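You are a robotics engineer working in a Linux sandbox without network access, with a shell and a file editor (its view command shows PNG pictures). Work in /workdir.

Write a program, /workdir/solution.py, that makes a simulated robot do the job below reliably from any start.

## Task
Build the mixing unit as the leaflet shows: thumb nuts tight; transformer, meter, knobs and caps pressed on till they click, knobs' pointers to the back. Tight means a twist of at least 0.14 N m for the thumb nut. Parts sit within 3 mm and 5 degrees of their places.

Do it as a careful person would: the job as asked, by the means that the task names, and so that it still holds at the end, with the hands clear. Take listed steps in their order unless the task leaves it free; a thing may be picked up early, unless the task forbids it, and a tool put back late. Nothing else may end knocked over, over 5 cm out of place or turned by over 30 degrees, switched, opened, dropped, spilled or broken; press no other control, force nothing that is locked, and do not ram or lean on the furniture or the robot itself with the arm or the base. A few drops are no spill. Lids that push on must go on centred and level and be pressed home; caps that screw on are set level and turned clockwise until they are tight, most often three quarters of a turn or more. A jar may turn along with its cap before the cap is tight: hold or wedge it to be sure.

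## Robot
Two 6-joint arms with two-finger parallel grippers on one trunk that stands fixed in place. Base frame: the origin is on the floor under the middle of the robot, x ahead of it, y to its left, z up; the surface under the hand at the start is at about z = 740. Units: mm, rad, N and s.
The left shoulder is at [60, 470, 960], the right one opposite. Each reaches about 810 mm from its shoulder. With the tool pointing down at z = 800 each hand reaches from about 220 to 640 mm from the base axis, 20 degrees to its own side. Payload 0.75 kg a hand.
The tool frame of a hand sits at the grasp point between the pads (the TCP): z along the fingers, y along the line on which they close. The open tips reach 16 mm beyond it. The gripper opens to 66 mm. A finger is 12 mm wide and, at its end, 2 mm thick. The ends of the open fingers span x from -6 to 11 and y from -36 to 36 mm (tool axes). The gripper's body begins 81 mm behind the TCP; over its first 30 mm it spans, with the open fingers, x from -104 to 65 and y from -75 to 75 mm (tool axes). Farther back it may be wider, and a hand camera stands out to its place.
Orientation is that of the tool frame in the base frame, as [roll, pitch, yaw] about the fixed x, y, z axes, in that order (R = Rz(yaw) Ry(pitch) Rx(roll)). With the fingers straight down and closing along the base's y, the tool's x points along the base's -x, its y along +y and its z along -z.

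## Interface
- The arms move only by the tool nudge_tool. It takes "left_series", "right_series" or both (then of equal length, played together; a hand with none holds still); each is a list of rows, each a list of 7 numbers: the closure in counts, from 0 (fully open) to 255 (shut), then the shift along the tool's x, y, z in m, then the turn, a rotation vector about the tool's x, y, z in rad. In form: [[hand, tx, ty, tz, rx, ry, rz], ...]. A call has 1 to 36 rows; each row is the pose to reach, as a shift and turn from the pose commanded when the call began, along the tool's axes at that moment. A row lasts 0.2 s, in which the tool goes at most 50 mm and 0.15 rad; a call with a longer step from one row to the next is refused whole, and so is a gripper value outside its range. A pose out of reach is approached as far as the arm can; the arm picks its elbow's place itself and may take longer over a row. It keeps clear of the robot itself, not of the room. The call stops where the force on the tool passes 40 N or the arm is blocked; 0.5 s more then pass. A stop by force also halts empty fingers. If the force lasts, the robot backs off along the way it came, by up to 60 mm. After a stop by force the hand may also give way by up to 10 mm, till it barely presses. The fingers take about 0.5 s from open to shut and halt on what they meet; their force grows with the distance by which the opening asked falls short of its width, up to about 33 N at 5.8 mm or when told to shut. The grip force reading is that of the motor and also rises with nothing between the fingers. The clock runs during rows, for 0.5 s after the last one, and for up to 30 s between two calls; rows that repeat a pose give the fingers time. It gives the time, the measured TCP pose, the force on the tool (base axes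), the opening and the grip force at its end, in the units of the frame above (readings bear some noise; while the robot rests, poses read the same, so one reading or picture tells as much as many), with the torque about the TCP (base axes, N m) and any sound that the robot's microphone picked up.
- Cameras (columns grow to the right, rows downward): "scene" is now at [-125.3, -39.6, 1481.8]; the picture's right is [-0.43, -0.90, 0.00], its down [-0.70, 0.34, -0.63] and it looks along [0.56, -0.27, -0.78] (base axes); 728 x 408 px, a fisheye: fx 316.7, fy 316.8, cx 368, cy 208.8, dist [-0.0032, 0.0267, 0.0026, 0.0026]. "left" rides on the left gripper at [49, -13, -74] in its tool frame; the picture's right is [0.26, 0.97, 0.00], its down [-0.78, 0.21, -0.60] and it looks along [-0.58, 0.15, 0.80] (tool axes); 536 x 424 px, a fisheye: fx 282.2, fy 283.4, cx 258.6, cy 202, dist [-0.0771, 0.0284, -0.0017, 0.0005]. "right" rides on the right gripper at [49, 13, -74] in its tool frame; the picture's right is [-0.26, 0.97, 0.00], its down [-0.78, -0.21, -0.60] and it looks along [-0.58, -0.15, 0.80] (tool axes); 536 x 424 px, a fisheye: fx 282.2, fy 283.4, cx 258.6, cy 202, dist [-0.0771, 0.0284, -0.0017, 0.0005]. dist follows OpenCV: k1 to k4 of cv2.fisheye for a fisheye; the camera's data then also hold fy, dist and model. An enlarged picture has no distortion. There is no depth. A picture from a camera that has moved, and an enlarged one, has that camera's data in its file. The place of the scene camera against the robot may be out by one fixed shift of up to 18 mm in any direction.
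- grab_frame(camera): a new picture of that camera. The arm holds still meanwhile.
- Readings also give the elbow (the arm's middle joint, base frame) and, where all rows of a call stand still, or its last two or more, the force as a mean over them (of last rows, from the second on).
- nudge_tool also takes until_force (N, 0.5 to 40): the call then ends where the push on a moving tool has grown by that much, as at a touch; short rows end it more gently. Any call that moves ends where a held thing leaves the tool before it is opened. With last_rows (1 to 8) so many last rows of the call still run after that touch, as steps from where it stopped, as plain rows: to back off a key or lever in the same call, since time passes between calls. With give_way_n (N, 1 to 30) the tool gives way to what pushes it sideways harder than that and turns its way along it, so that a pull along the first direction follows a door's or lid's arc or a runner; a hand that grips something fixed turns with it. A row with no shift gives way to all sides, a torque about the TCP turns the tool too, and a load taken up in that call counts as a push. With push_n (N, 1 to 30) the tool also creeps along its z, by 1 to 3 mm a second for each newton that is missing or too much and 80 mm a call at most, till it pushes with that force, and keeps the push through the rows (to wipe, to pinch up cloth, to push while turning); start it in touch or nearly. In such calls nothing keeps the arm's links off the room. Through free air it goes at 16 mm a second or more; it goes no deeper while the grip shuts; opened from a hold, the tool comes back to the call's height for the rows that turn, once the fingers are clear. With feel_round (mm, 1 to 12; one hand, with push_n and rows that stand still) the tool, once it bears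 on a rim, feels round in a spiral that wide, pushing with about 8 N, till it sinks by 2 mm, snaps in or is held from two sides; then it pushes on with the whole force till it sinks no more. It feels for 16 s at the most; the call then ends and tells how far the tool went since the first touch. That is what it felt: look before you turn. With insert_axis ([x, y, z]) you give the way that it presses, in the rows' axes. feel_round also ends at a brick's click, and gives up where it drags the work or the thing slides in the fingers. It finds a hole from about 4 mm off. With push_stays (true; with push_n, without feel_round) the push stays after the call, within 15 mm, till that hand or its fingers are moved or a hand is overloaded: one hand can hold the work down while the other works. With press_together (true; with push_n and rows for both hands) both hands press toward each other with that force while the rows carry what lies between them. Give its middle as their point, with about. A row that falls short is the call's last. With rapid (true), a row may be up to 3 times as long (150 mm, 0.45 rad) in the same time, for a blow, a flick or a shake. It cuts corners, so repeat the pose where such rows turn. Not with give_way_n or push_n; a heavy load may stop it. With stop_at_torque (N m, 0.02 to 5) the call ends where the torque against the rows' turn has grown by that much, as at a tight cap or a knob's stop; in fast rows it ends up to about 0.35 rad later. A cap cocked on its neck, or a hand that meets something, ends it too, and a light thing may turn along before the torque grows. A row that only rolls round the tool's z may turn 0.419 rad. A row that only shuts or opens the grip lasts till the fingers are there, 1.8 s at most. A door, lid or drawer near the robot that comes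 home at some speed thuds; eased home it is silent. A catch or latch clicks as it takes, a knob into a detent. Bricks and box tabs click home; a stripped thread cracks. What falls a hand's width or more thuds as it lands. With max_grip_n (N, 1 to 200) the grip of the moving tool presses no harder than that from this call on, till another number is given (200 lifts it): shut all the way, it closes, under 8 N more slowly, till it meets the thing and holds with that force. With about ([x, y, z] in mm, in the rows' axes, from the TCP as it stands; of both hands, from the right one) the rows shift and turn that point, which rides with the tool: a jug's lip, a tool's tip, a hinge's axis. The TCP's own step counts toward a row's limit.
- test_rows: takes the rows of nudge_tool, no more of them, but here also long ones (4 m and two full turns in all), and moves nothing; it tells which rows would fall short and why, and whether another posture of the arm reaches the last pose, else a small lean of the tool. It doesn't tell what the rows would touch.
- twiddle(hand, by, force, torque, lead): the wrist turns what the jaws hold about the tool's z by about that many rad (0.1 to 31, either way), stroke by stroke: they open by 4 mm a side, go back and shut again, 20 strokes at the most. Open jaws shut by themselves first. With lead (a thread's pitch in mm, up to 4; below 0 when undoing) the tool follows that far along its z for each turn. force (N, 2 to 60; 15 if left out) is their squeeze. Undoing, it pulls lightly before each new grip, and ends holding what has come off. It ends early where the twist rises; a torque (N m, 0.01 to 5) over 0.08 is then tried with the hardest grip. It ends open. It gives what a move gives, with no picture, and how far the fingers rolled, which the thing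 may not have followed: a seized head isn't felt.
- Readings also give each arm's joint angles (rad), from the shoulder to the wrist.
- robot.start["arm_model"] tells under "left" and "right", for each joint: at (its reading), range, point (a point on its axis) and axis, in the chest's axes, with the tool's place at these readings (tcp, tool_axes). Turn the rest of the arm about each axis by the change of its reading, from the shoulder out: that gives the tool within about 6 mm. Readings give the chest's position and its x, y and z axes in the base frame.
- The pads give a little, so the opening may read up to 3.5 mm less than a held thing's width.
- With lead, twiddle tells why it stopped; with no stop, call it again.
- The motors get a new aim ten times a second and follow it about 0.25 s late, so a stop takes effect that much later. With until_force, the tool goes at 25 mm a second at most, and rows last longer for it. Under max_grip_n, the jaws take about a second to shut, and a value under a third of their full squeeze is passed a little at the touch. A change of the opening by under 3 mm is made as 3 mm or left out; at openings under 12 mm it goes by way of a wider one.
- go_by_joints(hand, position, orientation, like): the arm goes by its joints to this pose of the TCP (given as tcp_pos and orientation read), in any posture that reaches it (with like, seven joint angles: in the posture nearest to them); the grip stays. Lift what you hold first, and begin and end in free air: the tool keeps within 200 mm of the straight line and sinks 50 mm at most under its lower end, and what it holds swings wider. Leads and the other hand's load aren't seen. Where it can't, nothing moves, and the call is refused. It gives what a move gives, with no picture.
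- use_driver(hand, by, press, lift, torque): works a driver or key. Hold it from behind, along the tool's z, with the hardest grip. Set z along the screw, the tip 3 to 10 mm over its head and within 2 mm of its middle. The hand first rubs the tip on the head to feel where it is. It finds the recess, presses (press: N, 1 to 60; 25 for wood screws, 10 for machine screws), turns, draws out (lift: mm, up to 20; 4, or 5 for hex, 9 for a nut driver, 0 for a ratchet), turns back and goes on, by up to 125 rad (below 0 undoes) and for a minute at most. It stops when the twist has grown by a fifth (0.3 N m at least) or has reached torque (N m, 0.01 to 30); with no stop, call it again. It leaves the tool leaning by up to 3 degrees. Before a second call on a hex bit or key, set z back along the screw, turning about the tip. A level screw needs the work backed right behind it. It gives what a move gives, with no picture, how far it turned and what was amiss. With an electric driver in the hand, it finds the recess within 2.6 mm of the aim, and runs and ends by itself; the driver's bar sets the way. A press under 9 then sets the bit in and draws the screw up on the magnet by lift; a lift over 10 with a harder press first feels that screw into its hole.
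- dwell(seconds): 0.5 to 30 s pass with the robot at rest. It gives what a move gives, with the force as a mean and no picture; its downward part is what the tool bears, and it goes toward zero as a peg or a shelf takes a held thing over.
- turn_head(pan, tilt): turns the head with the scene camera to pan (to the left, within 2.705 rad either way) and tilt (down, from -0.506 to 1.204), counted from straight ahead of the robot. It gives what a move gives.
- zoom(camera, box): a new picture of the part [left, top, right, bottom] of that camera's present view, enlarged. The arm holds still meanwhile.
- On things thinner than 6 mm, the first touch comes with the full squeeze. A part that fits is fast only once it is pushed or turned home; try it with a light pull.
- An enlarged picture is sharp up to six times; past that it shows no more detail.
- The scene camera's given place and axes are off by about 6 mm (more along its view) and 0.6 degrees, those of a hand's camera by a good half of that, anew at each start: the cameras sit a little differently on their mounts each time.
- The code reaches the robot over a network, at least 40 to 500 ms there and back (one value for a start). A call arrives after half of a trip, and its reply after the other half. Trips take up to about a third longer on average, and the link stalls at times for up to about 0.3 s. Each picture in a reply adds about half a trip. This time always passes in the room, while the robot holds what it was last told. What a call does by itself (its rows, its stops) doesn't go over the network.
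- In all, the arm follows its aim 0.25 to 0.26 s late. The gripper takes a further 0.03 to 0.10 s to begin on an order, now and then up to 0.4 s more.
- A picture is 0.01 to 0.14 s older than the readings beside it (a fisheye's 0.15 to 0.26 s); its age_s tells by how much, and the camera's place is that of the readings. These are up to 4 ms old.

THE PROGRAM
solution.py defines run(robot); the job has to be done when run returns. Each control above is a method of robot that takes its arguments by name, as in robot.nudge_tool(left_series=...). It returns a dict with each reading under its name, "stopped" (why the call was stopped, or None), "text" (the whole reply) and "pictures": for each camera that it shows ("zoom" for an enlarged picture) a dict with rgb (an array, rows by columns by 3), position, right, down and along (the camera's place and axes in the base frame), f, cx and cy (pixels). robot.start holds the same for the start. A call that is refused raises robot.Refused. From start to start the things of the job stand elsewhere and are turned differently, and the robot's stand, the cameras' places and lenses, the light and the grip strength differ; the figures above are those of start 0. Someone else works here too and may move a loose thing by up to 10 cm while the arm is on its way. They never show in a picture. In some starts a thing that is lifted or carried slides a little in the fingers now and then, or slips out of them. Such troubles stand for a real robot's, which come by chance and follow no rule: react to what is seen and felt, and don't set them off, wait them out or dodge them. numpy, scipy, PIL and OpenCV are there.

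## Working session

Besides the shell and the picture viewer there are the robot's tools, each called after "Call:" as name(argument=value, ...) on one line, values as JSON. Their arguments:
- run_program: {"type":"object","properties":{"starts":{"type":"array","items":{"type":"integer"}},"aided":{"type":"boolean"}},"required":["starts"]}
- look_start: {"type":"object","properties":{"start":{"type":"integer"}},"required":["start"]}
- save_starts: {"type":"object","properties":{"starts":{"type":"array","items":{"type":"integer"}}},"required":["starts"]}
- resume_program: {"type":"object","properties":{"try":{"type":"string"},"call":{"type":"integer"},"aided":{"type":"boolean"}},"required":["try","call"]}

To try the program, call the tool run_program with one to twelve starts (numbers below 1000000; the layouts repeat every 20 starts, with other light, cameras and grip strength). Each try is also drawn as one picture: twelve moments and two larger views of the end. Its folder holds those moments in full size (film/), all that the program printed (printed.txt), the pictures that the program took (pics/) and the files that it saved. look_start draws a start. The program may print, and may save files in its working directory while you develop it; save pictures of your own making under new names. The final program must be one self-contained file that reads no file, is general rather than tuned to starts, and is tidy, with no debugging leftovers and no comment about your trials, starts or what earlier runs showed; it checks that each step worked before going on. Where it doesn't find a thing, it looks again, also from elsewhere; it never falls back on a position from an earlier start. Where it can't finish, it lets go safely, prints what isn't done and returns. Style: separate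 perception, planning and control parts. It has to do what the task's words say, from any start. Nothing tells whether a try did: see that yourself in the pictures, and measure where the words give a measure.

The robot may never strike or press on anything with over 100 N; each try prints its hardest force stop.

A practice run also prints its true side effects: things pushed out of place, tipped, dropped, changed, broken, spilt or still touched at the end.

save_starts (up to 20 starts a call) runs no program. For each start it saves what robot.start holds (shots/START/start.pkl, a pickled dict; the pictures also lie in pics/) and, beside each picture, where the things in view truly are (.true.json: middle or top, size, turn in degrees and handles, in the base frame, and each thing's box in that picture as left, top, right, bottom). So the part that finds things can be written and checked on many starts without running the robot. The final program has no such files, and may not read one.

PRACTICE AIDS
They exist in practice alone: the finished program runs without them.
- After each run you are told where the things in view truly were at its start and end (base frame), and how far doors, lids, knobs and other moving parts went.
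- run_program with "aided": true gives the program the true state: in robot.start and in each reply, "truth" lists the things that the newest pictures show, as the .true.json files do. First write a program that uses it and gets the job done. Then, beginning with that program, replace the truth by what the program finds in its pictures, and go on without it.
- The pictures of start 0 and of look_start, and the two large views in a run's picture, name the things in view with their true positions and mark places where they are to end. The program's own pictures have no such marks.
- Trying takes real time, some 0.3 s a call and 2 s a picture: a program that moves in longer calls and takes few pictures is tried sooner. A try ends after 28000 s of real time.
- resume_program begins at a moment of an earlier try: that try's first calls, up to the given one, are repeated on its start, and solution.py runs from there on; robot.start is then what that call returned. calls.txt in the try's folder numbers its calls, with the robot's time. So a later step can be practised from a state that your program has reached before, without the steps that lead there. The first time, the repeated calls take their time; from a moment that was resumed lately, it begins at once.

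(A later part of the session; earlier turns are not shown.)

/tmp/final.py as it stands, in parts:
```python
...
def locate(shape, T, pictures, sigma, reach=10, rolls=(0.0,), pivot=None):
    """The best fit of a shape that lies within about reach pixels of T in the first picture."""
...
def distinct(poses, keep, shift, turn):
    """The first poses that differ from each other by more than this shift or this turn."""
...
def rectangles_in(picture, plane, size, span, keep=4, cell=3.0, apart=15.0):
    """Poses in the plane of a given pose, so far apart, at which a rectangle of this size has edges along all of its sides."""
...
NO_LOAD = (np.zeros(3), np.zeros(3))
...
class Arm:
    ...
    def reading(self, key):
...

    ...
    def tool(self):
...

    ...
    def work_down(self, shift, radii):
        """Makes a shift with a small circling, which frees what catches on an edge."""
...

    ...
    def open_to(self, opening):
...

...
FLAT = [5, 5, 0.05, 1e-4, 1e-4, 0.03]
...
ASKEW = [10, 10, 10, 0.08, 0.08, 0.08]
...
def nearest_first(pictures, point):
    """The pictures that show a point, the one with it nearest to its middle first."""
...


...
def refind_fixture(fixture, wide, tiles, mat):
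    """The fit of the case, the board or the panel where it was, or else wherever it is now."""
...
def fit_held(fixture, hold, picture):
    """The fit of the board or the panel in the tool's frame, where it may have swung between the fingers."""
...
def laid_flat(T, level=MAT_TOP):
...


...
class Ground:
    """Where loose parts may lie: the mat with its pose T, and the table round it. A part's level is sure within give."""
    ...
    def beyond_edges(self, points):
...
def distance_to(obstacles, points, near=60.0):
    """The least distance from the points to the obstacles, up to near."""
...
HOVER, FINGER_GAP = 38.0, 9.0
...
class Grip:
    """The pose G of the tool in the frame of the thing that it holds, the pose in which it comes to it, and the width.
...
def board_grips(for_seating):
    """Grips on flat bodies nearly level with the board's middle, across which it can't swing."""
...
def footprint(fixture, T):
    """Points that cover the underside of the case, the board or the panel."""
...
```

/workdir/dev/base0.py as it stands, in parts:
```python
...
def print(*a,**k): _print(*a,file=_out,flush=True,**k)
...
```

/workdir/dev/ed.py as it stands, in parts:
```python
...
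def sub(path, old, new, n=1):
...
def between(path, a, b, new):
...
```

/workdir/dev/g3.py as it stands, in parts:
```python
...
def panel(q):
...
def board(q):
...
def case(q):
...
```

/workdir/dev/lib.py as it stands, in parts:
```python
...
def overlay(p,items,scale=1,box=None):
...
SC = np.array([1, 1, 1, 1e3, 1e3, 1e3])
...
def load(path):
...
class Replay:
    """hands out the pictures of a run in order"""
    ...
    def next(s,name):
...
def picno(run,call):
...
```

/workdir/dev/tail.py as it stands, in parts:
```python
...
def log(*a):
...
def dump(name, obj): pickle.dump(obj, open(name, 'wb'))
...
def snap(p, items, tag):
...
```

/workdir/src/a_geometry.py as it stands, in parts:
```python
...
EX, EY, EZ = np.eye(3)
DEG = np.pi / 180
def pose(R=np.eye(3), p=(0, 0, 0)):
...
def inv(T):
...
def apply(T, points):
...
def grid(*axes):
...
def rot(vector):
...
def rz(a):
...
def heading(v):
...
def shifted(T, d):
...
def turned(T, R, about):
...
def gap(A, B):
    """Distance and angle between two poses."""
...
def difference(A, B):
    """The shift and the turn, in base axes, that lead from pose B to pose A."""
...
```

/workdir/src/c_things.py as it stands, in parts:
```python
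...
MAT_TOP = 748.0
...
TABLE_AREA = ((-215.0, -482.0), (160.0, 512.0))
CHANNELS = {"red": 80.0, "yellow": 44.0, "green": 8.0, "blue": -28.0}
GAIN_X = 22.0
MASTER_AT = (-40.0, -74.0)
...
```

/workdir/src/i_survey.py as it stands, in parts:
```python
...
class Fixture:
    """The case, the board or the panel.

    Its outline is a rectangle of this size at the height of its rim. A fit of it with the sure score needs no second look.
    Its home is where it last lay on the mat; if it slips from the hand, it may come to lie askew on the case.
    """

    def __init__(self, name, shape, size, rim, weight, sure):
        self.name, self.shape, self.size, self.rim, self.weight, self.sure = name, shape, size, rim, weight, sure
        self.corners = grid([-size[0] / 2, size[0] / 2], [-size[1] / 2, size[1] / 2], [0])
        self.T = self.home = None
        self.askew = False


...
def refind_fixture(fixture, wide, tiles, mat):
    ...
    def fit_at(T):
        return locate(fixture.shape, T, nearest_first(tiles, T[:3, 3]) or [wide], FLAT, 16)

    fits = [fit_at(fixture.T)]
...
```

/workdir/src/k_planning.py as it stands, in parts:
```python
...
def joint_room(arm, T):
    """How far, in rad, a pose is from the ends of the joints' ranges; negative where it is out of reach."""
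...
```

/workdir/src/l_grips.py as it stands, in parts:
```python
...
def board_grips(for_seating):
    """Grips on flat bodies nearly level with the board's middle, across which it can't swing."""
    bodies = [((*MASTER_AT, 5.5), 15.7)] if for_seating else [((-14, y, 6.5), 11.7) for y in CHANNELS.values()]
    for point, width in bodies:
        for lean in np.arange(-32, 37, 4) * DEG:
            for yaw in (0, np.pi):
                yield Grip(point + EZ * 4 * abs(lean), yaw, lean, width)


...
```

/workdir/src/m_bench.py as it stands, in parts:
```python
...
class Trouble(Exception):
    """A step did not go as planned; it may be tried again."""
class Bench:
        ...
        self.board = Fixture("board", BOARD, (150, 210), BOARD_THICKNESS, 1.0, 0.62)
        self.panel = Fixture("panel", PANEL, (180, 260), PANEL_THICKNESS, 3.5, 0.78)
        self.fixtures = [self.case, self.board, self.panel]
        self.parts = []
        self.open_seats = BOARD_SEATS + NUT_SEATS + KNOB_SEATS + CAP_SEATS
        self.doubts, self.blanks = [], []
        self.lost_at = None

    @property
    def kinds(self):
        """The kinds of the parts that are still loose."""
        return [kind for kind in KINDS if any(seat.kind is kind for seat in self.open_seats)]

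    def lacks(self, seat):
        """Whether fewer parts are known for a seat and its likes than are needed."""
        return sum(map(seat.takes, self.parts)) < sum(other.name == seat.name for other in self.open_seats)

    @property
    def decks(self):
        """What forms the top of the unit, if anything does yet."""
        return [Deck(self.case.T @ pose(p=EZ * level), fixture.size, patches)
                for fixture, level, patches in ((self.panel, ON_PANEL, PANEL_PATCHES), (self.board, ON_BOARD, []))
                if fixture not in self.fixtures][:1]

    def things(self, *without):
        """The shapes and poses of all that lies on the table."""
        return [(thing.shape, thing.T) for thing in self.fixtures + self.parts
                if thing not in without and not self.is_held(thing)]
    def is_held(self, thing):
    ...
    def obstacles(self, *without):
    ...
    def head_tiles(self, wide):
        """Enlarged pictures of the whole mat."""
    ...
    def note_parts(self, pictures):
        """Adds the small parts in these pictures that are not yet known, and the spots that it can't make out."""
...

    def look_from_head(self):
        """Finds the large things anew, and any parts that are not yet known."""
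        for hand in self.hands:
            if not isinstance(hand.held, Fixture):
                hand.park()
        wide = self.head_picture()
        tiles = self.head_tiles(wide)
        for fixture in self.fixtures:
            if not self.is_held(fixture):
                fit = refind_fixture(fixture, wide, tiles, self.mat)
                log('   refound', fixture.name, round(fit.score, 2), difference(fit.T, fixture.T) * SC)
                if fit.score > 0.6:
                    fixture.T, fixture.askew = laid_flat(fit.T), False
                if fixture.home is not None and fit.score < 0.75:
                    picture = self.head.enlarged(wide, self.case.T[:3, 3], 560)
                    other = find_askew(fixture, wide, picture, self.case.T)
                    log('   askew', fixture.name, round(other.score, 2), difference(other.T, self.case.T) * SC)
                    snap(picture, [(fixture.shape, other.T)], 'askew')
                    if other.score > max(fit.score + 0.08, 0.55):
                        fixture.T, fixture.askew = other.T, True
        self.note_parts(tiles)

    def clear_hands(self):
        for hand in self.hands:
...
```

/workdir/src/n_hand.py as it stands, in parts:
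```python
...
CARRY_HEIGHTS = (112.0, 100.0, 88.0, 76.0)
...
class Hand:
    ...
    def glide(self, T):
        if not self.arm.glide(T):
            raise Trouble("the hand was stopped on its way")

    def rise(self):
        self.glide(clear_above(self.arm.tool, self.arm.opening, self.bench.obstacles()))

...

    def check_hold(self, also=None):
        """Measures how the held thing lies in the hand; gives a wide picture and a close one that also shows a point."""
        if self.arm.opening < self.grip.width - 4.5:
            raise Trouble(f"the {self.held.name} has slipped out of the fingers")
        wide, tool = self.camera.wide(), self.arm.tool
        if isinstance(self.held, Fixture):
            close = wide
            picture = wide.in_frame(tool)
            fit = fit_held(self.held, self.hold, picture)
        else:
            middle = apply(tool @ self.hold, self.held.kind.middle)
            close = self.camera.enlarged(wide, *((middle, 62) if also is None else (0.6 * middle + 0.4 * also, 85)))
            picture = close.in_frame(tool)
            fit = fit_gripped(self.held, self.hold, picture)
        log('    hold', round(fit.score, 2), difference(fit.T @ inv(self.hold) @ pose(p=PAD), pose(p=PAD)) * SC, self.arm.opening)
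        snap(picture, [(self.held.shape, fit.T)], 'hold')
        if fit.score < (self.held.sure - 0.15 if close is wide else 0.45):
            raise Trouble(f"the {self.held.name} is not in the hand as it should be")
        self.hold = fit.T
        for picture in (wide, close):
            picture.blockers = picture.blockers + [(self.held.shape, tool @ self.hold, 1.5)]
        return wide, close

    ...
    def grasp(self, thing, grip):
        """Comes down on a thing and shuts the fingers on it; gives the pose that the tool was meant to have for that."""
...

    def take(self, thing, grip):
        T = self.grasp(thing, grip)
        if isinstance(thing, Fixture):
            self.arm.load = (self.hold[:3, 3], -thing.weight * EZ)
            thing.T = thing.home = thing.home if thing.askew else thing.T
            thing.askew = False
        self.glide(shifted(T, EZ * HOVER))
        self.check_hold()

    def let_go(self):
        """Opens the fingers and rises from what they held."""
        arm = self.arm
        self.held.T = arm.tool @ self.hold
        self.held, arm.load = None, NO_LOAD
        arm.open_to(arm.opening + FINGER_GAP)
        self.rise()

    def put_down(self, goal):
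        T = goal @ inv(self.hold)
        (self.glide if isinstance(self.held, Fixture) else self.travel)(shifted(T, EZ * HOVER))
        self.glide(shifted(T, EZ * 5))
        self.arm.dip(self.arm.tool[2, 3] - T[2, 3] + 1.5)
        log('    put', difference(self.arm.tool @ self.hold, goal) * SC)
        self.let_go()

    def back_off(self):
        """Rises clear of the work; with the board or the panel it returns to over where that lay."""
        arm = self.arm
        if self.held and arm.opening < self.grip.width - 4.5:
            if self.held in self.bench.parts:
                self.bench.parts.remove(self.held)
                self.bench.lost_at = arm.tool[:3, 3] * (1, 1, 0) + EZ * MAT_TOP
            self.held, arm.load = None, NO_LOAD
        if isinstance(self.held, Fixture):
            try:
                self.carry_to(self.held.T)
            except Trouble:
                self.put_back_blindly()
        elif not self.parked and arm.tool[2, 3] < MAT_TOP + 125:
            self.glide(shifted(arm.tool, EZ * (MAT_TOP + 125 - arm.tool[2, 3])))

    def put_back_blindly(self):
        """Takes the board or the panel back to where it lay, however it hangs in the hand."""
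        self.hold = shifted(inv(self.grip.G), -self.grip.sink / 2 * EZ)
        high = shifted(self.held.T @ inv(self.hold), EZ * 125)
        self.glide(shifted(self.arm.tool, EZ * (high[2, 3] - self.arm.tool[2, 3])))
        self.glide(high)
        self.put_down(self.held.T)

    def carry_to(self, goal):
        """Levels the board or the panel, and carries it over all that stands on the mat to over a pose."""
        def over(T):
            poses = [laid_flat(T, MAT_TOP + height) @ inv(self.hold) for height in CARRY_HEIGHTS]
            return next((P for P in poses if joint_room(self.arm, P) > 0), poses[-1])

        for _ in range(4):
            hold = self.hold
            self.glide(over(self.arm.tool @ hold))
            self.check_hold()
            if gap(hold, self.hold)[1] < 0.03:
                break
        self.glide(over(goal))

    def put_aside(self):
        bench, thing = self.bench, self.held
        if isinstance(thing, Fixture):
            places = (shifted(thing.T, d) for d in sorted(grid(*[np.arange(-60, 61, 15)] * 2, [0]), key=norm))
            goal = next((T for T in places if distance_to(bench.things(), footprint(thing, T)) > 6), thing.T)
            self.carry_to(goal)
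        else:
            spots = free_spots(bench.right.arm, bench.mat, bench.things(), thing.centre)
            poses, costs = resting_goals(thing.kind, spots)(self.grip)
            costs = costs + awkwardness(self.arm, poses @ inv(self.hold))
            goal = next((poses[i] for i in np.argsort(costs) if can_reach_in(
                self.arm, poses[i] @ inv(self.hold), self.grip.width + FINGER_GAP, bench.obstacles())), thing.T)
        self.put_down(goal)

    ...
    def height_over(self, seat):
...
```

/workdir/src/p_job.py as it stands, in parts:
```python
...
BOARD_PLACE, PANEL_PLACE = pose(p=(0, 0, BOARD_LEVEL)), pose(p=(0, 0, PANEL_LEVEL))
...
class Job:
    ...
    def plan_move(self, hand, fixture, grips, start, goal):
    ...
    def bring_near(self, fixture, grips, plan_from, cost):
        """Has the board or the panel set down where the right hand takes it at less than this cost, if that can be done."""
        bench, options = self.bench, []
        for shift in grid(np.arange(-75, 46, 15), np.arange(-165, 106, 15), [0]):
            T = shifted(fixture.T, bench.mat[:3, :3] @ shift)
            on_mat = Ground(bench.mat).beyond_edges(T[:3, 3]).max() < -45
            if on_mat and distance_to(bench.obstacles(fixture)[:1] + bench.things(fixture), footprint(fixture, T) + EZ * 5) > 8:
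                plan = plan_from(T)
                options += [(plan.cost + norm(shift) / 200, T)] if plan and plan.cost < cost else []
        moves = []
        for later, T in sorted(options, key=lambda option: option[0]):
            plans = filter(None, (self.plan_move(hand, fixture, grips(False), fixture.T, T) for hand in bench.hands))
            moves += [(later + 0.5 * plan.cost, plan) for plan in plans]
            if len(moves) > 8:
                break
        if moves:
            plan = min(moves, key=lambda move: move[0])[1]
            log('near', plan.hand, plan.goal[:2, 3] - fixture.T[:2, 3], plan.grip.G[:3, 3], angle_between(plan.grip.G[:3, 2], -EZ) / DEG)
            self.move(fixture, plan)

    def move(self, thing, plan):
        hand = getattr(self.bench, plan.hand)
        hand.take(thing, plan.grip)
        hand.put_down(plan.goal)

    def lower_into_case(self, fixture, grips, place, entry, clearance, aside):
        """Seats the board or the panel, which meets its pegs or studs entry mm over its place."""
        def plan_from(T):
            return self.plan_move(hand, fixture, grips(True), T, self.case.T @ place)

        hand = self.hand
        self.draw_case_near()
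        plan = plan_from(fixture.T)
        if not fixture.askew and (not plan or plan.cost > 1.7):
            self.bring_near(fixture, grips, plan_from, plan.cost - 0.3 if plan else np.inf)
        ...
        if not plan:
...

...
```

```bash
cd /workdir; cat > /tmp/ed1.py <<'EOF'
exec(open('/workdir/dev/ed.py').read())
between('i_survey', 'def find_askew(', 'def fit_held(', '''def askew_planes(case, place):
    """Planes in which a plate may lie: in the case, on it, leaning on its rim, or on small parts at another place."""
    for point in (apply(case.T, EZ * 60), apply(case.T, EZ * 28), place * (1, 1, 0) + EZ * (MAT_TOP + 12)):
        yield pose(case.T[:3, :3], point)
        for tilt, towards in grid([8 * DEG, 16 * DEG], np.arange(8) * np.pi / 4):
            yield pose(case.T[:3, :3] @ rot(rz(towards) @ EY * tilt), point)
    for tilt, towards in grid(np.array([12, 19, 26, 33]) * DEG, np.arange(16) * np.pi / 8):
        outward = rz(towards) @ EX
        yield case.T @ pose(rot(rz(towards) @ EY * tilt), outward * (np.abs(outward[:2]) @ case.size / 2) + EZ * 50)


def find_askew(fixture, wide, tiles, case):
    """The best fit of the board or the panel that has slipped from the hand and does not lie flat on the mat."""
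    def fit_at(T, *search):
        return locate(fixture.shape, T, nearest_first(tiles, T[:3, 3])[:1] or [wide], ASKEW, *search)

    def merit(fit):
        return fit.score * min(fit.count / 300, 1)

    fits = []
    for plane in askew_planes(case, fixture.lost_at):
        fits += [fit_at(T, 12) for T in rectangles_in(wide, plane, fixture.size, 300, keep=3, cell=4.0)] + [fit_at(plane, 50)]
    return max((fit_at(fit.T, 6, (0, 0.03, -0.03)) for fit in sorted(fits, key=merit)[-6:]), key=merit)


''')
EOF
python3 /tmp/ed1.py; cat dev/ed.py; cat > dev/r27.py <<'EOF'
exec(open('/workdir/dev/lib.py').read())
cases=[('048_start291','s4',338,'panel'),('048_start274','s4',333,'panel'),('045_start246','s4',347,'panel'),('045_start222','s4',450,'panel'),('037_start3007','s1',129,'board'),('037_start3009','s1',138,'board')]
for i in map(int,sys.argv[1:]):
    run,ck,call,name=cases[i]
    job=load(f'{run}/{ck}.ck'); b=job.bench
    b.head.robot=Replay(run,picno(run,call-5))
    wide=b.head.wide(); tiles=b.head_tiles(wide)
    fit=refind_fixture(b.case,wide,tiles,b.mat); b.case.T=laid_flat(fit.T)
    f=getattr(b,name); f.lost_at=f.T[:3,3]
    t=time.time(); fit=find_askew(f,wide,tiles,b.case)
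    print(run,name,round(time.time()-t),round(fit.score,2),fit.count,difference(fit.T,b.case.T)*SC,fit.T[:3,3],flush=True)
    cv2.imwrite(f'/tmp/ask{i}.png',overlay(nearest_first(tiles,fit.T[:3,3])[0],[(f.shape,fit.T)]))
    pickle.dump((fit.T,b.case.T),open(f'/tmp/ask{i}.pk','wb'))
EOF
(OMP_NUM_THREADS=1 python3 dev/r27.py 0 2 4 > /tmp/a0.txt 2>&1 &) ; OMP_NUM_THREADS=1 timeout 560 python3 dev/r27.py 1 3 5 2>&1 | tail; cat /tmp/a0.txt
```

```text
def _path(p): return p if '/' in p else '/workdir/src/'+p+('' if p.endswith('.py') else '.py')
def sub(path, old, new, n=1):
    path=_path(path)
    s=open(path).read(); assert s.count(old)>=1, (path, old); open(path,'w').write(s.replace(old,new) if n==0 else s.replace(old,new,n))
def between(path, a, b, new):
    path=_path(path)
    s=open(path).read(); i=s.index(a); j=len(s) if b is None else s.index(b,i+1); open(path,'w').write(s[:i]+new+s[j:])
048_start274 panel 21 0.83 988 [ 102.82 -240.38   30.74  202.32   44.34 -279.56] [ 588.07 -523.35  778.74]
045_start222 panel 21 0.82 425 [ -21.09  -24.38  102.08  451.25  388.78 1488.19] [ 870.25 -202.45  850.08]
Traceback (most recent call last):
  File "/workdir/dev/r27.py", line 12, in <module>
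    cv2.imwrite(f'/tmp/ask{i}.png',overlay(nearest_first(tiles,fit.T[:3,3])[0],[(f.shape,fit.T)]))
                                           ~~~~~~~~~~~~~~~~~~~~~~~~~~~~~~~~^^^
IndexError: list index out of range
048_start291 panel 22 0.95 736 [124.92  -2.31  33.    13.27 466.22   3.09] [ 535.75 -193.14  781.  ]
045_start246 panel 19 0.95 811 [  34.17  -10.65   57.93   -1.78   36.59 -152.09] [ 511.82 -353.91  805.93]
```

```bash
cd /workdir; sed -i 's/; b.case.T=laid_flat(fit.T)/; print("case",round(fit.score,2),fit.count,difference(fit.T,b.case.T)*SC); b.case.T=laid_flat(fit.T) if fit.score>0.6 else b.case.T/' dev/r27.py; (OMP_NUM_THREADS=1 python3 dev/r27.py 4 > /tmp/a1.txt 2>&1 &) ; OMP_NUM_THREADS=1 timeout 560 python3 dev/r27.py 3 5 2>&1 | tail; cat /tmp/a0.txt /tmp/a1.txt; python3 dev/mont.py /tmp/r84.png 3 560 /tmp/ask[0-5].png
```

```text
case 0.42 699 [438.49  71.01  -0.    -0.    -0.    23.51]
045_start222 panel 21 0.99 966 [  -2.53   98.17   57.41   -7.39  -11.29 -422.56] [ 450.32 -150.91  805.41]
case 0.65 1999 [-21.63  -0.55  -0.02   0.07  -0.08 -17.47]
037_start3009 board 31 0.83 1133 [  12.29  -28.76   43.56 -187.26 -248.79   -3.15] [ 455.11 -277.27  791.56]
048_start291 panel 22 0.95 736 [124.92  -2.31  33.    13.27 466.22   3.09] [ 535.75 -193.14  781.  ]
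045_start246 panel 19 0.95 811 [  34.17  -10.65   57.93   -1.78   36.59 -152.09] [ 511.82 -353.91  805.93]
037_start3007 board 49 0.45 1041 [ -3.93  20.77  28.54 217.82  99.94  10.4 ] [ 458.2  -283.93  776.54]
case 0.79 2085 [ 0.04 -0.01 -0.02  0.06  0.01 -0.01]
037_start3007 board 49 0.45 1041 [ -3.93  20.77  28.54 217.82  99.94  10.4 ] [ 458.2  -283.93  776.54]
```

View /tmp/r84.png

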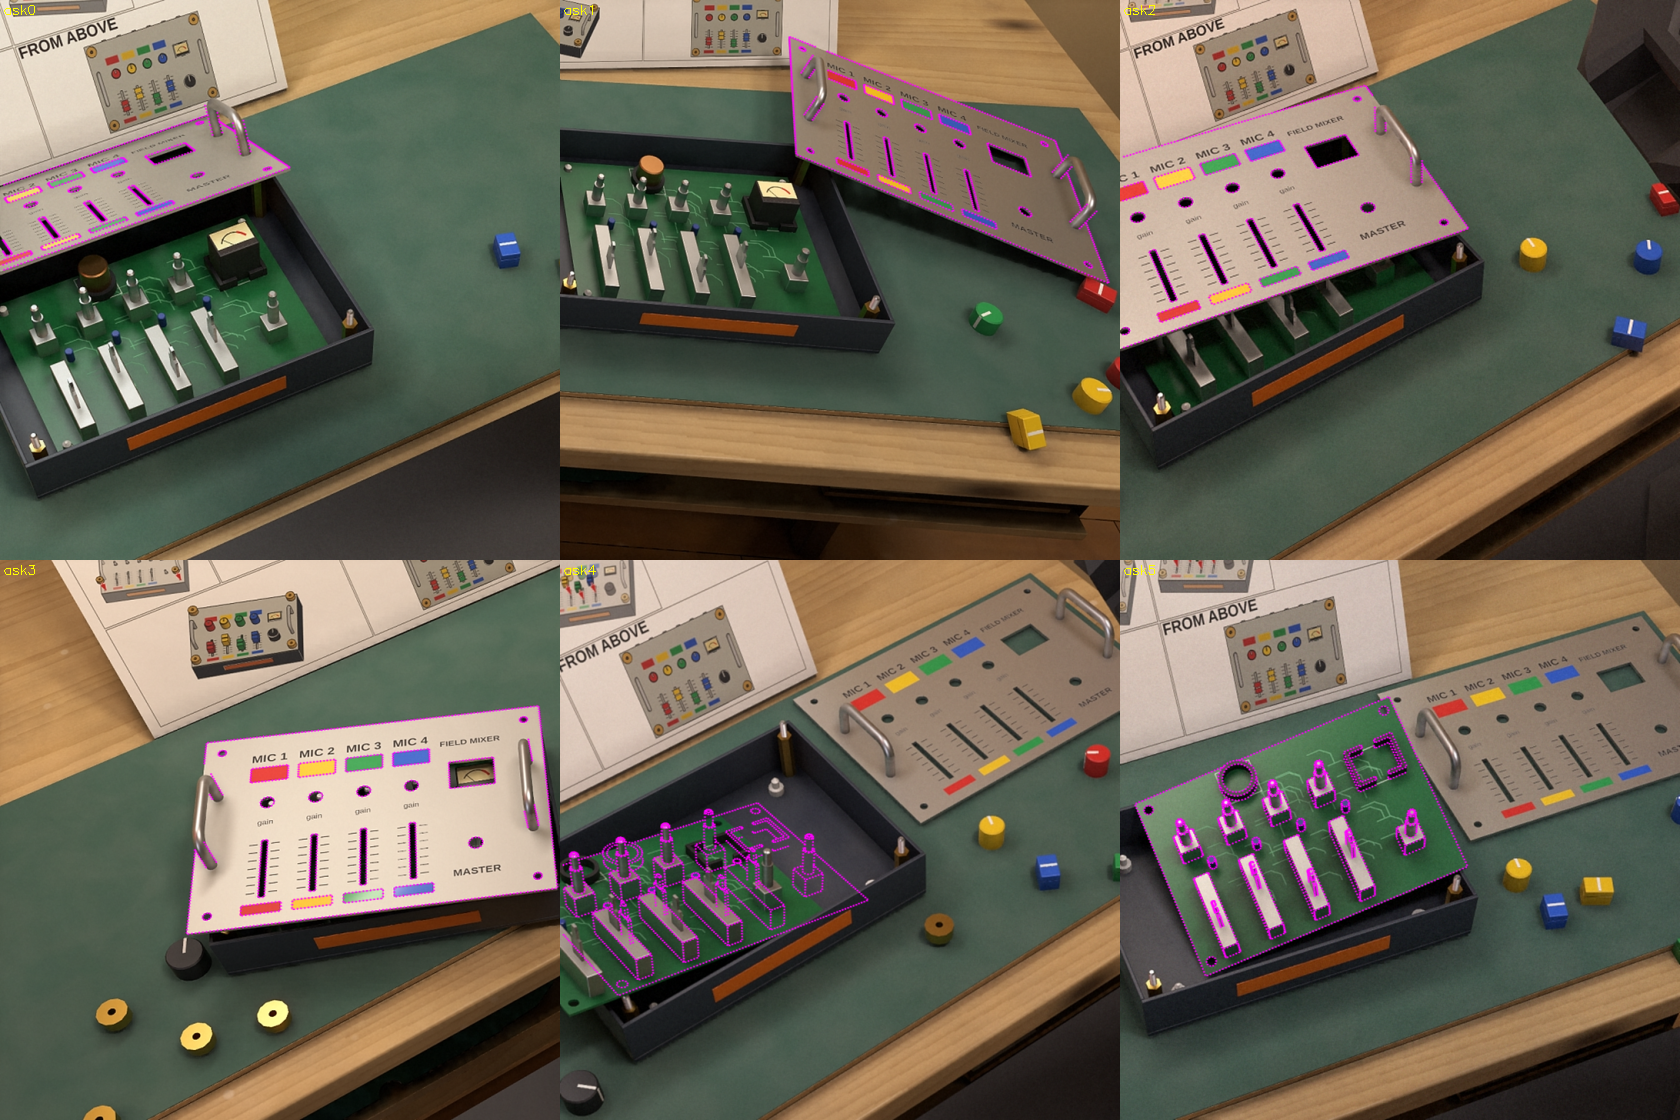

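```bash
cd /workdir; cat > /tmp/ed1.py <<'EOF'
exec(open('/workdir/dev/ed.py').read())
between('i_survey', 'def find_askew(', 'def fit_held(', '''def find_askew(fixture, wide, tiles, case):
    """The best fit of the board or the panel that has slipped from the hand and does not lie flat on the mat.

    Its channels are alike, so the better fits are also tried one channel further to each side.
    """
    def fit_at(T, *search):
        return locate(fixture.shape, T, nearest_first(tiles, T[:3, 3]) or [wide], ASKEW, *search)

    def merit(fit):
        return fit.score * min(fit.count / 300, 1)

    fits = []
    for plane in askew_planes(case, fixture.lost_at):
        fits += [fit_at(T, 12) for T in rectangles_in(wide, plane, fixture.size, 300, keep=3, cell=4.0)] + [fit_at(plane, 50)]
    for _ in range(2):
        best = distinct([fit.T for fit in sorted(fits, key=merit, reverse=True)], 8, 6, 0.05)
        fits += [fit_at(T @ pose(p=EY * CHANNEL_PITCH * side), 12, (0, 0.04, -0.04)) for T in best for side in (-1, 0, 1)]
    return max(fits, key=merit)


''')
sub('c_things', '''CHANNELS = {"red": 80.0, "yellow": 44.0, "green": 8.0, "blue": -28.0}
''', '''CHANNELS, CHANNEL_PITCH = {"red": 80.0, "yellow": 44.0, "green": 8.0, "blue": -28.0}, 36.0
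''')
EOF
python3 /tmp/ed1.py; (OMP_NUM_THREADS=1 python3 dev/r27.py 4 0 2 > /tmp/a1.txt 2>&1 &) ; OMP_NUM_THREADS=1 timeout 560 python3 dev/r27.py 1 3 5 2>&1 | grep -v ^case; sleep 15; grep -v ^case /tmp/a1.txt; grep -n "^PAD\|^TAPER\|^HAND\|FULL_OPENING =" src/*.py; sed -n 1,60p src/k_planning.py
```

```text
048_start274 panel 28 0.83 1828 [ 102.69 -240.3    30.85  202.52   44.52 -279.42] [ 587.95 -523.27  778.85]
045_start222 panel 28 0.99 1549 [  -2.4    98.16   57.36   -7.59  -11.07 -422.3 ] [ 450.45 -150.92  805.36]
037_start3009 board 51 0.82 2261 [  12.31  -28.88   43.35 -188.04 -249.47   -2.82] [ 455.13 -277.39  791.35]
037_start3007 board 50 0.77 2098 [ -3.6   55.76  35.96 214.04 102.59   7.03] [ 458.53 -248.93  783.96]
048_start291 panel 29 0.94 1645 [125.79  -2.46  32.23  12.84 465.49   2.54] [ 536.62 -193.3   780.23]
045_start246 panel 27 0.95 1623 [  34.38  -11.03   57.59   -1.93   35.65 -153.34] [ 512.13 -354.14  805.59]
src/c_things.py:253:PAD = np.array([3.0, 0.0, TIP])
src/k_planning.py:25:HAND_SKIN = np.vstack([RAIL, BRACKET, CAMERA])
# =====================================================================================
# Planning: what an arm can reach without touching anything, and the way there
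# =====================================================================================

WRIST_REACH = 596.0
CRUISE_HEIGHT, CRUISE_ROOM = 890.0, 24.0
JOINT_MARGIN = np.array([0.1, 0.04, 0.1, 0.1, 0.1, 0.15])


def finger_skin():
    """Rows of x, z and outward distance that cover a finger."""
    rows = []
    for z in np.linspace(TIP, -70, 22):
        front = np.interp(z, (-81, -46, -30, TIP), (22, 28, 18.3, 9.1))
        back = np.interp(z, (-81, -50, TIP), (-36, -25, -1))
        thick = np.interp(z, (-42, -30, TIP), (22, 18.4, 1.6))
        rows += [(x, z, outward) for x in np.linspace(back, front, 3 if z > 0 else 6) for outward in (0, thick)]
    return np.array(rows)


FINGER_SKIN = finger_skin()
RAIL = grid([-26, 0, 26], np.linspace(-76, 76, 11), [-73, -103])
BRACKET = grid(np.linspace(-121, -40, 6), [-26, 0, 26], [-93, -116, -140])
CAMERA = grid([45, 65], [-27, 0, 27], [-68, -97])
HAND_SKIN = np.vstack([RAIL, BRACKET, CAMERA])


def finger_points(opening):
    return np.hstack([finger_point(side, opening, *FINGER_SKIN.T) for side in (1, -1)]).T


def distance_to(obstacles, points, near=60.0):
    """The least distance from the points to the obstacles, up to near."""
    least = near
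    for shape, T in obstacles:
        local = (points - T[:3, 3]) @ T[:3, :3]
        close = local[((local > shape.bounds[0] - least) & (local < shape.bounds[1] + least)).all(1)]
        if len(close):
            least = min(least, shape.distance(close).min())
    return least


def arm_room(arm, T, obstacles, near=30.0):
    """The room left round the body of the hand and the forearm when the tool is at T."""
    elbow, wrist = arm.linkage.frames(arm.linkage.inverse(T))[0][2:4]
    links = np.vstack([np.linspace(elbow, wrist, 13), np.linspace(wrist, apply(T, (0, 0, -125)), 4)])
    return min(distance_to(obstacles, apply(T, HAND_SKIN), near), distance_to(obstacles, links, near + 38) - 38)


def arm_blockers(arm):
    """Rough shapes for what an arm hides from the head."""
    joints, _, T = arm.linkage.frames(arm.joints)
    chain = [joints[0] - EZ * 150, joints[0], joints[2], joints[3], apply(T, (0, 0, -90))]
    blockers = [(hand_shape(arm.opening), arm.tool, -4.0)]
    for a, b in zip(chain, chain[1:]):
        link = Shape(1e3)
        link.cylinder(0, 0, -40, norm(b - a) + 40, 105)
        blockers.append((link, pose(turn_onto(EZ, b - a), a), 0.0))
    return blockers
```

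```bash
cd /workdir; cat > dev/r28.py <<'EOF'
exec(open('/workdir/dev/lib.py').read())
job=load('048_start265/s1.ck'); b=job.bench; board=b.board
print('case',b.case.T[:3,3],'board',board.T[:3,3],'panel',b.panel.T[:3,3],'mat',b.mat[:3,3],heading(b.mat[:,0]))
b.case.T=b.case.T@pose(p=(-83,1,0))
T0=board.T.copy()
job.move=lambda f,plan: print('MOVE',plan.hand,plan.goal[:3,3],heading(plan.goal[:,0]))
board.T=shifted(turned(T0,rz(-0.22),T0[:3,3]),(8,-65,0))
def plan_from(T): return job.plan_move(job.hand,board,board_grips(True),T,b.case.T@BOARD_PLACE)
print(plan_from(board.T))
for name,hand in (('left',b.left),('right',b.right)):
    p=job.plan_move(hand,board,board_grips(False),board.T,shifted(T0,(0,-60,0))); print(name,p and p.cost)
t=time.time(); job.bring_near(board,board_grips,plan_from,np.inf); print(time.time()-t)
for shift in grid(np.arange(-75, 46, 15), np.arange(-165, 106, 15), [0]):
    T = shifted(board.T, b.mat[:3, :3] @ shift)
    if Ground(b.mat).beyond_edges(T[:3, 3]).max() < -45 and distance_to(b.obstacles(board)[:1] + b.things(board), footprint(board, T) + EZ * 5) > 8:
        p=plan_from(T); print(shift[:2],p and round(p.cost,2),end='; ')
EOF
python3 dev/r28.py
```

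```text
case [ 513.86 -201.39  748.  ] board [578.37 103.68 748.  ] panel [ 574.1  -500.78  748.  ] mat [ 502.19 -199.98  748.03] 0.0004955308634372892
None
left 0.7119369231139209
right None
0.3603041172027588
[15  0] None; [15 15] None; [15 30] None; [-45  45] None; [-30  45] None; [-15  45] None; [ 0 45] None; [15 45] None; [-75  60] None; [-60  60] None; [-45  60] None; [-30  60] None; [-15  60] None; [ 0 60] None; [15 60] None; [30 60] None; [-75  75] None; [-60  75] None; [-45  75] None; [-30  75] None; [-15  75] None; [ 0 75] None; [15 75] None; [30 75] None; [-60  90] None; [-45  90] None; [-30  90] None; [-15  90] None; [ 0 90] None; [15 90] None; [30 90] None; [-60 105] None; [-45 105] None; [-30 105] None; [-15 105] None; [  0 105] None; [ 15 105] None; [ 30 105] None; 
```

```bash
cd /workdir; cat > /tmp/ed1.py <<'EOF'
exec(open('/workdir/dev/ed.py').read())
sub('i_survey', '''    Its home is where it last lay on the mat; if it slips from the hand, it may come to lie askew on the case.
''', '''    Its home is where it last lay on the mat; if it slips from the hand, it may come to lie askew on other things.
''')
sub('i_survey', 'askew_planes(case, fixture.lost_at)', 'askew_planes(case, fixture.T[:3, 3])')
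sub('n_hand', '''            raise Trouble("the hand was stopped on its way")

''', '''            raise Trouble("the hand was stopped on its way")
        self.feel_hold()

''')
sub('n_hand', '''    def check_hold(self, also=None):
        """Measures how the held thing lies in the hand; gives a wide picture and a close one that also shows a point."""
        if self.arm.opening < self.grip.width - 4.5:
            raise Trouble(f"the {self.held.name} has slipped out of the fingers")
''', '''    @property
    def has_lost_hold(self):
        return self.held is not None and self.arm.opening < self.grip.width - 4.5

    def feel_hold(self):
        if self.has_lost_hold:
            raise Trouble(f"the {self.held.name} has slipped out of the grip")

    def check_hold(self, also=None):
        """Measures how the held thing lies in the hand; gives a wide picture and a close one that also shows a point."""
        self.feel_hold()
''')
between('n_hand', '    def take(self, thing, grip):', '    def put_down(self, goal):', '''    def take(self, thing, grip):
        """Grasps a thing and lifts it. The board or the panel is levelled as it rises, before it hangs by the grip alone."""
        T = shifted(self.grasp(thing, grip), EZ * HOVER)
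        if isinstance(thing, Fixture):
            self.arm.load = (self.hold[:3, 3], -thing.weight * EZ)
            if thing.askew:
                T = self.level_over(thing.T)
            thing.T = thing.home = thing.home if thing.askew else thing.T
            thing.askew = False
        self.glide(T)
        self.check_hold()

    def let_go(self, gap=FINGER_GAP):
        """Opens the fingers and rises from what they held."""
        arm = self.arm
        self.held.T = arm.tool @ self.hold
        self.held, arm.load = None, NO_LOAD
        arm.open_to(arm.opening + gap)
        self.rise()

''')
between('n_hand', '    def back_off(self):', '    def put_aside(self):', '''    def back_off(self):
        """Rises clear of the work. If it holds the board or the panel well, it returns to over where that lay."""
        arm = self.arm
        if isinstance(self.held, Fixture):
            try:
                self.check_hold()
                return self.carry_to(self.held.T)
            except Trouble:
                self.abandon()
        if self.has_lost_hold:
            if self.held in self.bench.parts:
                self.bench.parts.remove(self.held)
                self.bench.lost_at = arm.tool[:3, 3] * (1, 1, 0) + EZ * MAT_TOP
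            self.held = None
        if not self.parked and arm.tool[2, 3] < MAT_TOP + 125:
            self.glide(shifted(arm.tool, EZ * (MAT_TOP + 125 - arm.tool[2, 3])))

    def abandon(self):
        """Gives up the board or the panel. If it still hangs between the fingers, it is lowered onto whatever is below."""
        arm, fixture, around = self.arm, self.held, self.bench.obstacles()
        T = arm.tool @ self.hold
        room = next(d for d in np.arange(0, 600, 3) if distance_to(around, footprint(fixture, T) - EZ * (5 + d)) < 2)
        log('   abandon', fixture.name, arm.opening, room, T[:3, 3])
        if arm.opening > 2.5 and room > 10:
            arm.glide(shifted(arm.tool, -EZ * (room - 10)), 6.0, free=False)
        fixture.askew = True
        self.let_go(22.0)

    def level_over(self, T):
        """The pose of the tool that holds the board or the panel level, high over a pose."""
        poses = [laid_flat(T, MAT_TOP + height) @ inv(self.hold) for height in CARRY_HEIGHTS]
        return next((P for P in poses if joint_room(self.arm, P) > 0), poses[-1])

    def carry_to(self, goal):
        """Levels the board or the panel, and carries it over all that stands on the mat to over a pose."""
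        for _ in range(4):
            hold = self.hold
            self.glide(self.level_over(self.arm.tool @ hold))
            self.check_hold()
            if gap(hold, self.hold)[1] < 0.03:
                break
        self.glide(self.level_over(goal))

''')
sub('n_hand', '''            self.check_hold()
            log('   dip', offset, difference(arm.tool @ self.hold, seat) * SC, arm.reading('contact_force'))
''', '''            self.check_hold()
            log('   dip', offset, difference(arm.tool @ self.hold, seat) * SC, arm.reading('contact_force'))
            if self.height_over(seat) > entry - 2.3:
                arm.work_down(np.zeros(3), (1.8, 1.8))
                self.check_hold()
                log('   circled', difference(arm.tool @ self.hold, seat) * SC, arm.reading('contact_force'))
''')
between('m_bench', '''        for fixture in self.fixtures:
            if not self.is_held(fixture):''', '''        self.note_parts(tiles)

    def clear_hands''', '''        for fixture in self.fixtures:
            if not self.is_held(fixture):
                self.refind(fixture, wide, tiles)
''')
sub('m_bench', '''    def look_from_head(self):''', '''    def refind(self, fixture, wide, tiles):
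        """Finds one of the large things on the mat or, if it has slipped from a hand, wherever it has come to lie."""
        fit = refind_fixture(fixture, wide, tiles, self.mat)
        log('   refound', fixture.name, round(fit.score, 2), difference(fit.T, fixture.T) * SC)
        in_doubt = fit.score < 0.75 or distance_to([(self.case.shape, self.case.T)], footprint(fixture, fit.T)) < 0
        other = find_askew(fixture, wide, tiles, self.case) if fixture.askew and in_doubt else None
        log('   askew', other and (round(other.score, 2), difference(other.T, self.case.T) * SC))
        snap(nearest_first(tiles + [wide], other.T[:3, 3])[0], [(fixture.shape, other.T)], 'askew') if other else None
        if other and other.score > max(fit.score + 0.02, 0.55):
            fixture.T = other.T
        elif fit.score > 0.6:
            fixture.T, fixture.askew = laid_flat(fit.T), False

    def look_from_head(self):''')
sub('i_survey', '''        return locate(fixture.shape, T, nearest_first(tiles, T[:3, 3]) or [wide], FLAT, 16)
''', '''        return locate(fixture.shape, laid_flat(T), nearest_first(tiles, T[:3, 3]) or [wide], FLAT, 16)
''')
sub('p_job', '''        bench, options = self.bench, []
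        for shift in grid(np.arange(-75, 46, 15), np.arange(-165, 106, 15), [0]):
            T = shifted(fixture.T, bench.mat[:3, :3] @ shift)
''', '''        bench, options = self.bench, []
        square = pose(bench.mat[:3, :3], (fixture.home if fixture.askew else fixture.T)[:3, 3])
        for shift in grid(np.arange(-75, 46, 15), np.arange(-165, 106, 15), [0]):
            T = square @ pose(p=shift)
''')
sub('p_job', '''        hand = getattr(self.bench, plan.hand)
        hand.take(thing, plan.grip)
''', '''        hand, on_top = getattr(self.bench, plan.hand), isinstance(thing, Fixture) and thing.askew
        hand.take(thing, plan.grip)
        if on_top:
            hand.carry_to(plan.goal)
''')
sub('p_job', '''        if not fixture.askew and (not plan or plan.cost > 1.7):''', '''        if not plan or plan.cost > (3.0 if fixture.askew else 1.7):''')
sub('l_grips', '''                yield Grip(point + EZ * 4 * abs(lean), yaw, lean, width)
''', '''                grip = Grip(point + EZ * 4 * abs(lean), yaw, lean, width)
                grip.sink = 3.5
                yield grip
''')
EOF
python3 /tmp/ed1.py; python3 dev/names.py; grep -n "gap" src/n_hand.py | head -30; sed -n 60,178p src/k_planning.py
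```

```text
undefined set()
unused {'truth', 'io', 'run', 'resumed', 'GAIN_X', 'dump', 'sys', 'plain', 'traceback'}
unused methods ['persistent_id', 'persistent_load']
82:        if any(gap(fixture.T, T)[0] > 3 for fixture, T, *_ in shots):
173:            if gap(seen, planned)[1] > 0.3 or arm_room(arm, T, self.bench.obstacles()) < 7 or joint_room(arm, T) < -1:
175:            if gap(T, before)[0] < 10:
206:    def let_go(self, gap=FINGER_GAP):
211:        arm.open_to(arm.opening + gap)
261:            if gap(hold, self.hold)[1] < 0.03:
291:        if gap(ready, arm.tool)[0] > 4:
320:            if gap(self.hold, first_hold)[1] > 0.13:
393:        costs = awkwardness(arm, poses) + [0.3 * gap(T, arm.tool)[1] for T in poses]
487:            T = shifted(blend(end, start, np.clip((left - 6) / gap(start, end)[0], 0, 1)), 2 * EZ)


def finger_room(T, opening, obstacles, near=30.0):
    return distance_to(obstacles, apply(T, finger_points(opening)), near)


def joint_room(arm, T):
    """How far, in rad, a pose is from the ends of the joints' ranges; negative where it is out of reach."""
    T = shifted(T, arm.linkage.shoulder - arm.shoulder)
    spare = WRIST_REACH - norm(arm.linkage.wrist_offset(T))
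    if spare < 0:
        return spare
    q = arm.linkage.inverse(T)
    return min((q - JOINT_RANGE[:, 0] - JOINT_MARGIN).min(), (JOINT_RANGE[:, 1] - q - JOINT_MARGIN).min(),
               q[4] - 0.3, 1.7 - abs(q[3]))


def is_free(arm, T, opening, obstacles, room):
    return (joint_room(arm, T) > 0 and arm_room(arm, T, obstacles, room) >= room
            and finger_room(T, opening, obstacles, room) >= room)


def free_turn(arm, T, centre, sense, obstacles):
    """How far the hand can turn about the upright through a point; sense is 1 for clockwise and -1 for the other way."""
    def is_blocked(P):
        return abs(arm.linkage.inverse(P)[5]) > max(2.8, roll) or arm_room(arm, P, obstacles, 12) < min(12, room - 0.5)

    roll, room = abs(arm.linkage.inverse(T)[5]), arm_room(arm, T, obstacles, 13)
    angles = sense * np.arange(0, 5.8, 0.1)
    return next((a for a, b in zip(angles, angles[1:]) if is_blocked(turned(T, rz(-b), centre))), angles[-1])


def bearing(arm, point):
    return heading(point - arm.linkage.shoulder)


def view_pose(mount, point, distance, R, through=(14, 0, 16)):
    """The tool's pose at which its camera sees a point from this far, in line with a point of the tool."""
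    eye = mount[:3, 3]
    return pose(R, point - R @ (eye + unit(through - eye) * distance))


def drawn_in(arm, towards, radius, height):
    return pose(tool_axes(towards), (arm.linkage.shoulder + rz(towards) @ (radius, 0, 0)) * (1, 1, 0) + EZ * height)


def way_room(arm, start, goal, obstacles, load):
    """The least room for the arm, and for the fingers with their load, along the joints' straight way."""
    a, b = arm.calibration.joints_for(start), arm.calibration.joints_for(goal)
    shift, turn = gap(start, goal)[0], np.abs(b - a).max()
    carried = np.vstack([finger_points(arm.opening), *load])
    return np.min([(arm_room(arm, T, obstacles, 40), distance_to(obstacles, apply(T, carried), 40))
                   for T in map(arm.calibration.true_pose, np.linspace(a, b, int(np.ceil(max(shift / 15, turn / 0.12))) + 1))], 0)


def raised(arm, T, height):
    """A pose lifted to a height, and drawn towards the shoulder as far as the arm needs that."""
    T = shifted(T, EZ * max(height - T[2, 3], 0))
    inward = unit((arm.shoulder - T[:3, 3]) * (1, 1, 0))
    return next((P for P in (shifted(T, inward * d) for d in range(0, 50, 8)) if joint_room(arm, P) > 0), T)


def way_out(arm, T, height, obstacles, load):
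    """Poses that lead up from T, to this height at least, and away from the walls, till there is room to swing."""
    for level in (height, T[2, 3] + 30, CRUISE_HEIGHT):
        P = raised(arm, T, max(level, height))
        if way_room(arm, P, P, obstacles, load).min() > CRUISE_ROOM + 4:
            return [P]
    aside = (shifted(P, rz(towards) @ (36, 0, 15)) for towards in np.arange(8) * np.pi / 4)
    return [P, max((Q for Q in aside if joint_room(arm, Q) > 0), default=P,
                   key=lambda Q: min(arm_room(arm, Q, obstacles, 60), finger_room(Q, arm.opening, obstacles, 60)))]


def detours(arm, start, goal):
    """Lists of poses by which to go from one pose in free air to another, the shortest first."""
    near = [drawn_in(arm, bearing(arm, T[:3, 3]), 270, 960) for T in (start, goal)]
    swung = [turned(T, rz(arm.linkage.sense * 0.45), arm.shoulder) for T in (start, goal)]
    middle = drawn_in(arm, arm.linkage.sense * 50 * DEG, 400, 950)
    return [[middle], near[:1], near[1:], near, swung[:1], swung[1:], swung]


def route(arm, goal, obstacles, load=()):
    """Poses that lead from where the arm is up into free air, across, and down to the goal; or None."""
    best = (0.55, None)
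    for height in (0, CRUISE_HEIGHT, CRUISE_HEIGHT + 40):
        up, down = (way_out(arm, T, height, obstacles, load) for T in (arm.tool, goal))
        needed = np.clip(0.85 * np.min([way_room(arm, T, T, obstacles, load) for T in (up[-1], down[-1])], 0), 3, CRUISE_ROOM)
        for stops in [[], *(detours(arm, up[-1], down[-1]) if height > CRUISE_HEIGHT else [])]:
            across = [up[-1], *stops, down[-1]]
            share = np.min([way_room(arm, a, b, obstacles, load) / needed for a, b in zip(across, across[1:])])
            if share > best[0]:
                best = (share, [*up, *stops, *down[::-1], goal])
            if share >= 1:
                return best[1]
    return best[1]


def calibration_views(arm, mount, targets, obstacles, count):
    """Pairs of a target and a pose that sees it, in postures as unlike each other as can be."""
    random = np.random.default_rng(0)
    views = []
    for tries in range(6000):
        if tries > 500 and len(views) > 60:
            break
        target = targets[random.integers(len(targets))]
        point = target.T[:3, 3] + EZ * 15
        ahead = bearing(arm, point)
        R = tool_axes(ahead + random.uniform(-2.6, 2.6), random.uniform(0, 40 * DEG), random.uniform(-np.pi, np.pi))
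        T = view_pose(mount, point, random.uniform(200, 330), R)
        steep = unit(apply(T, mount[:3, 3]) - point)[2] > 0.62
        if steep and is_free(arm, T, FULL_OPENING, obstacles, 45):
            views.append((target, T))
    joints = np.array([arm.linkage.inverse(T) for _, T in views]) * (2, 2, 1.5, 1, 1, 0.4)
    chosen = [int(np.linalg.norm(joints - joints.mean(0), axis=1).argmin())]
    while len(chosen) < min(count, len(views)):
        chosen.append(int(np.linalg.norm(joints[:, None] - joints[chosen], axis=2).min(1).argmax()))
    return [views[i] for i in chosen]
```

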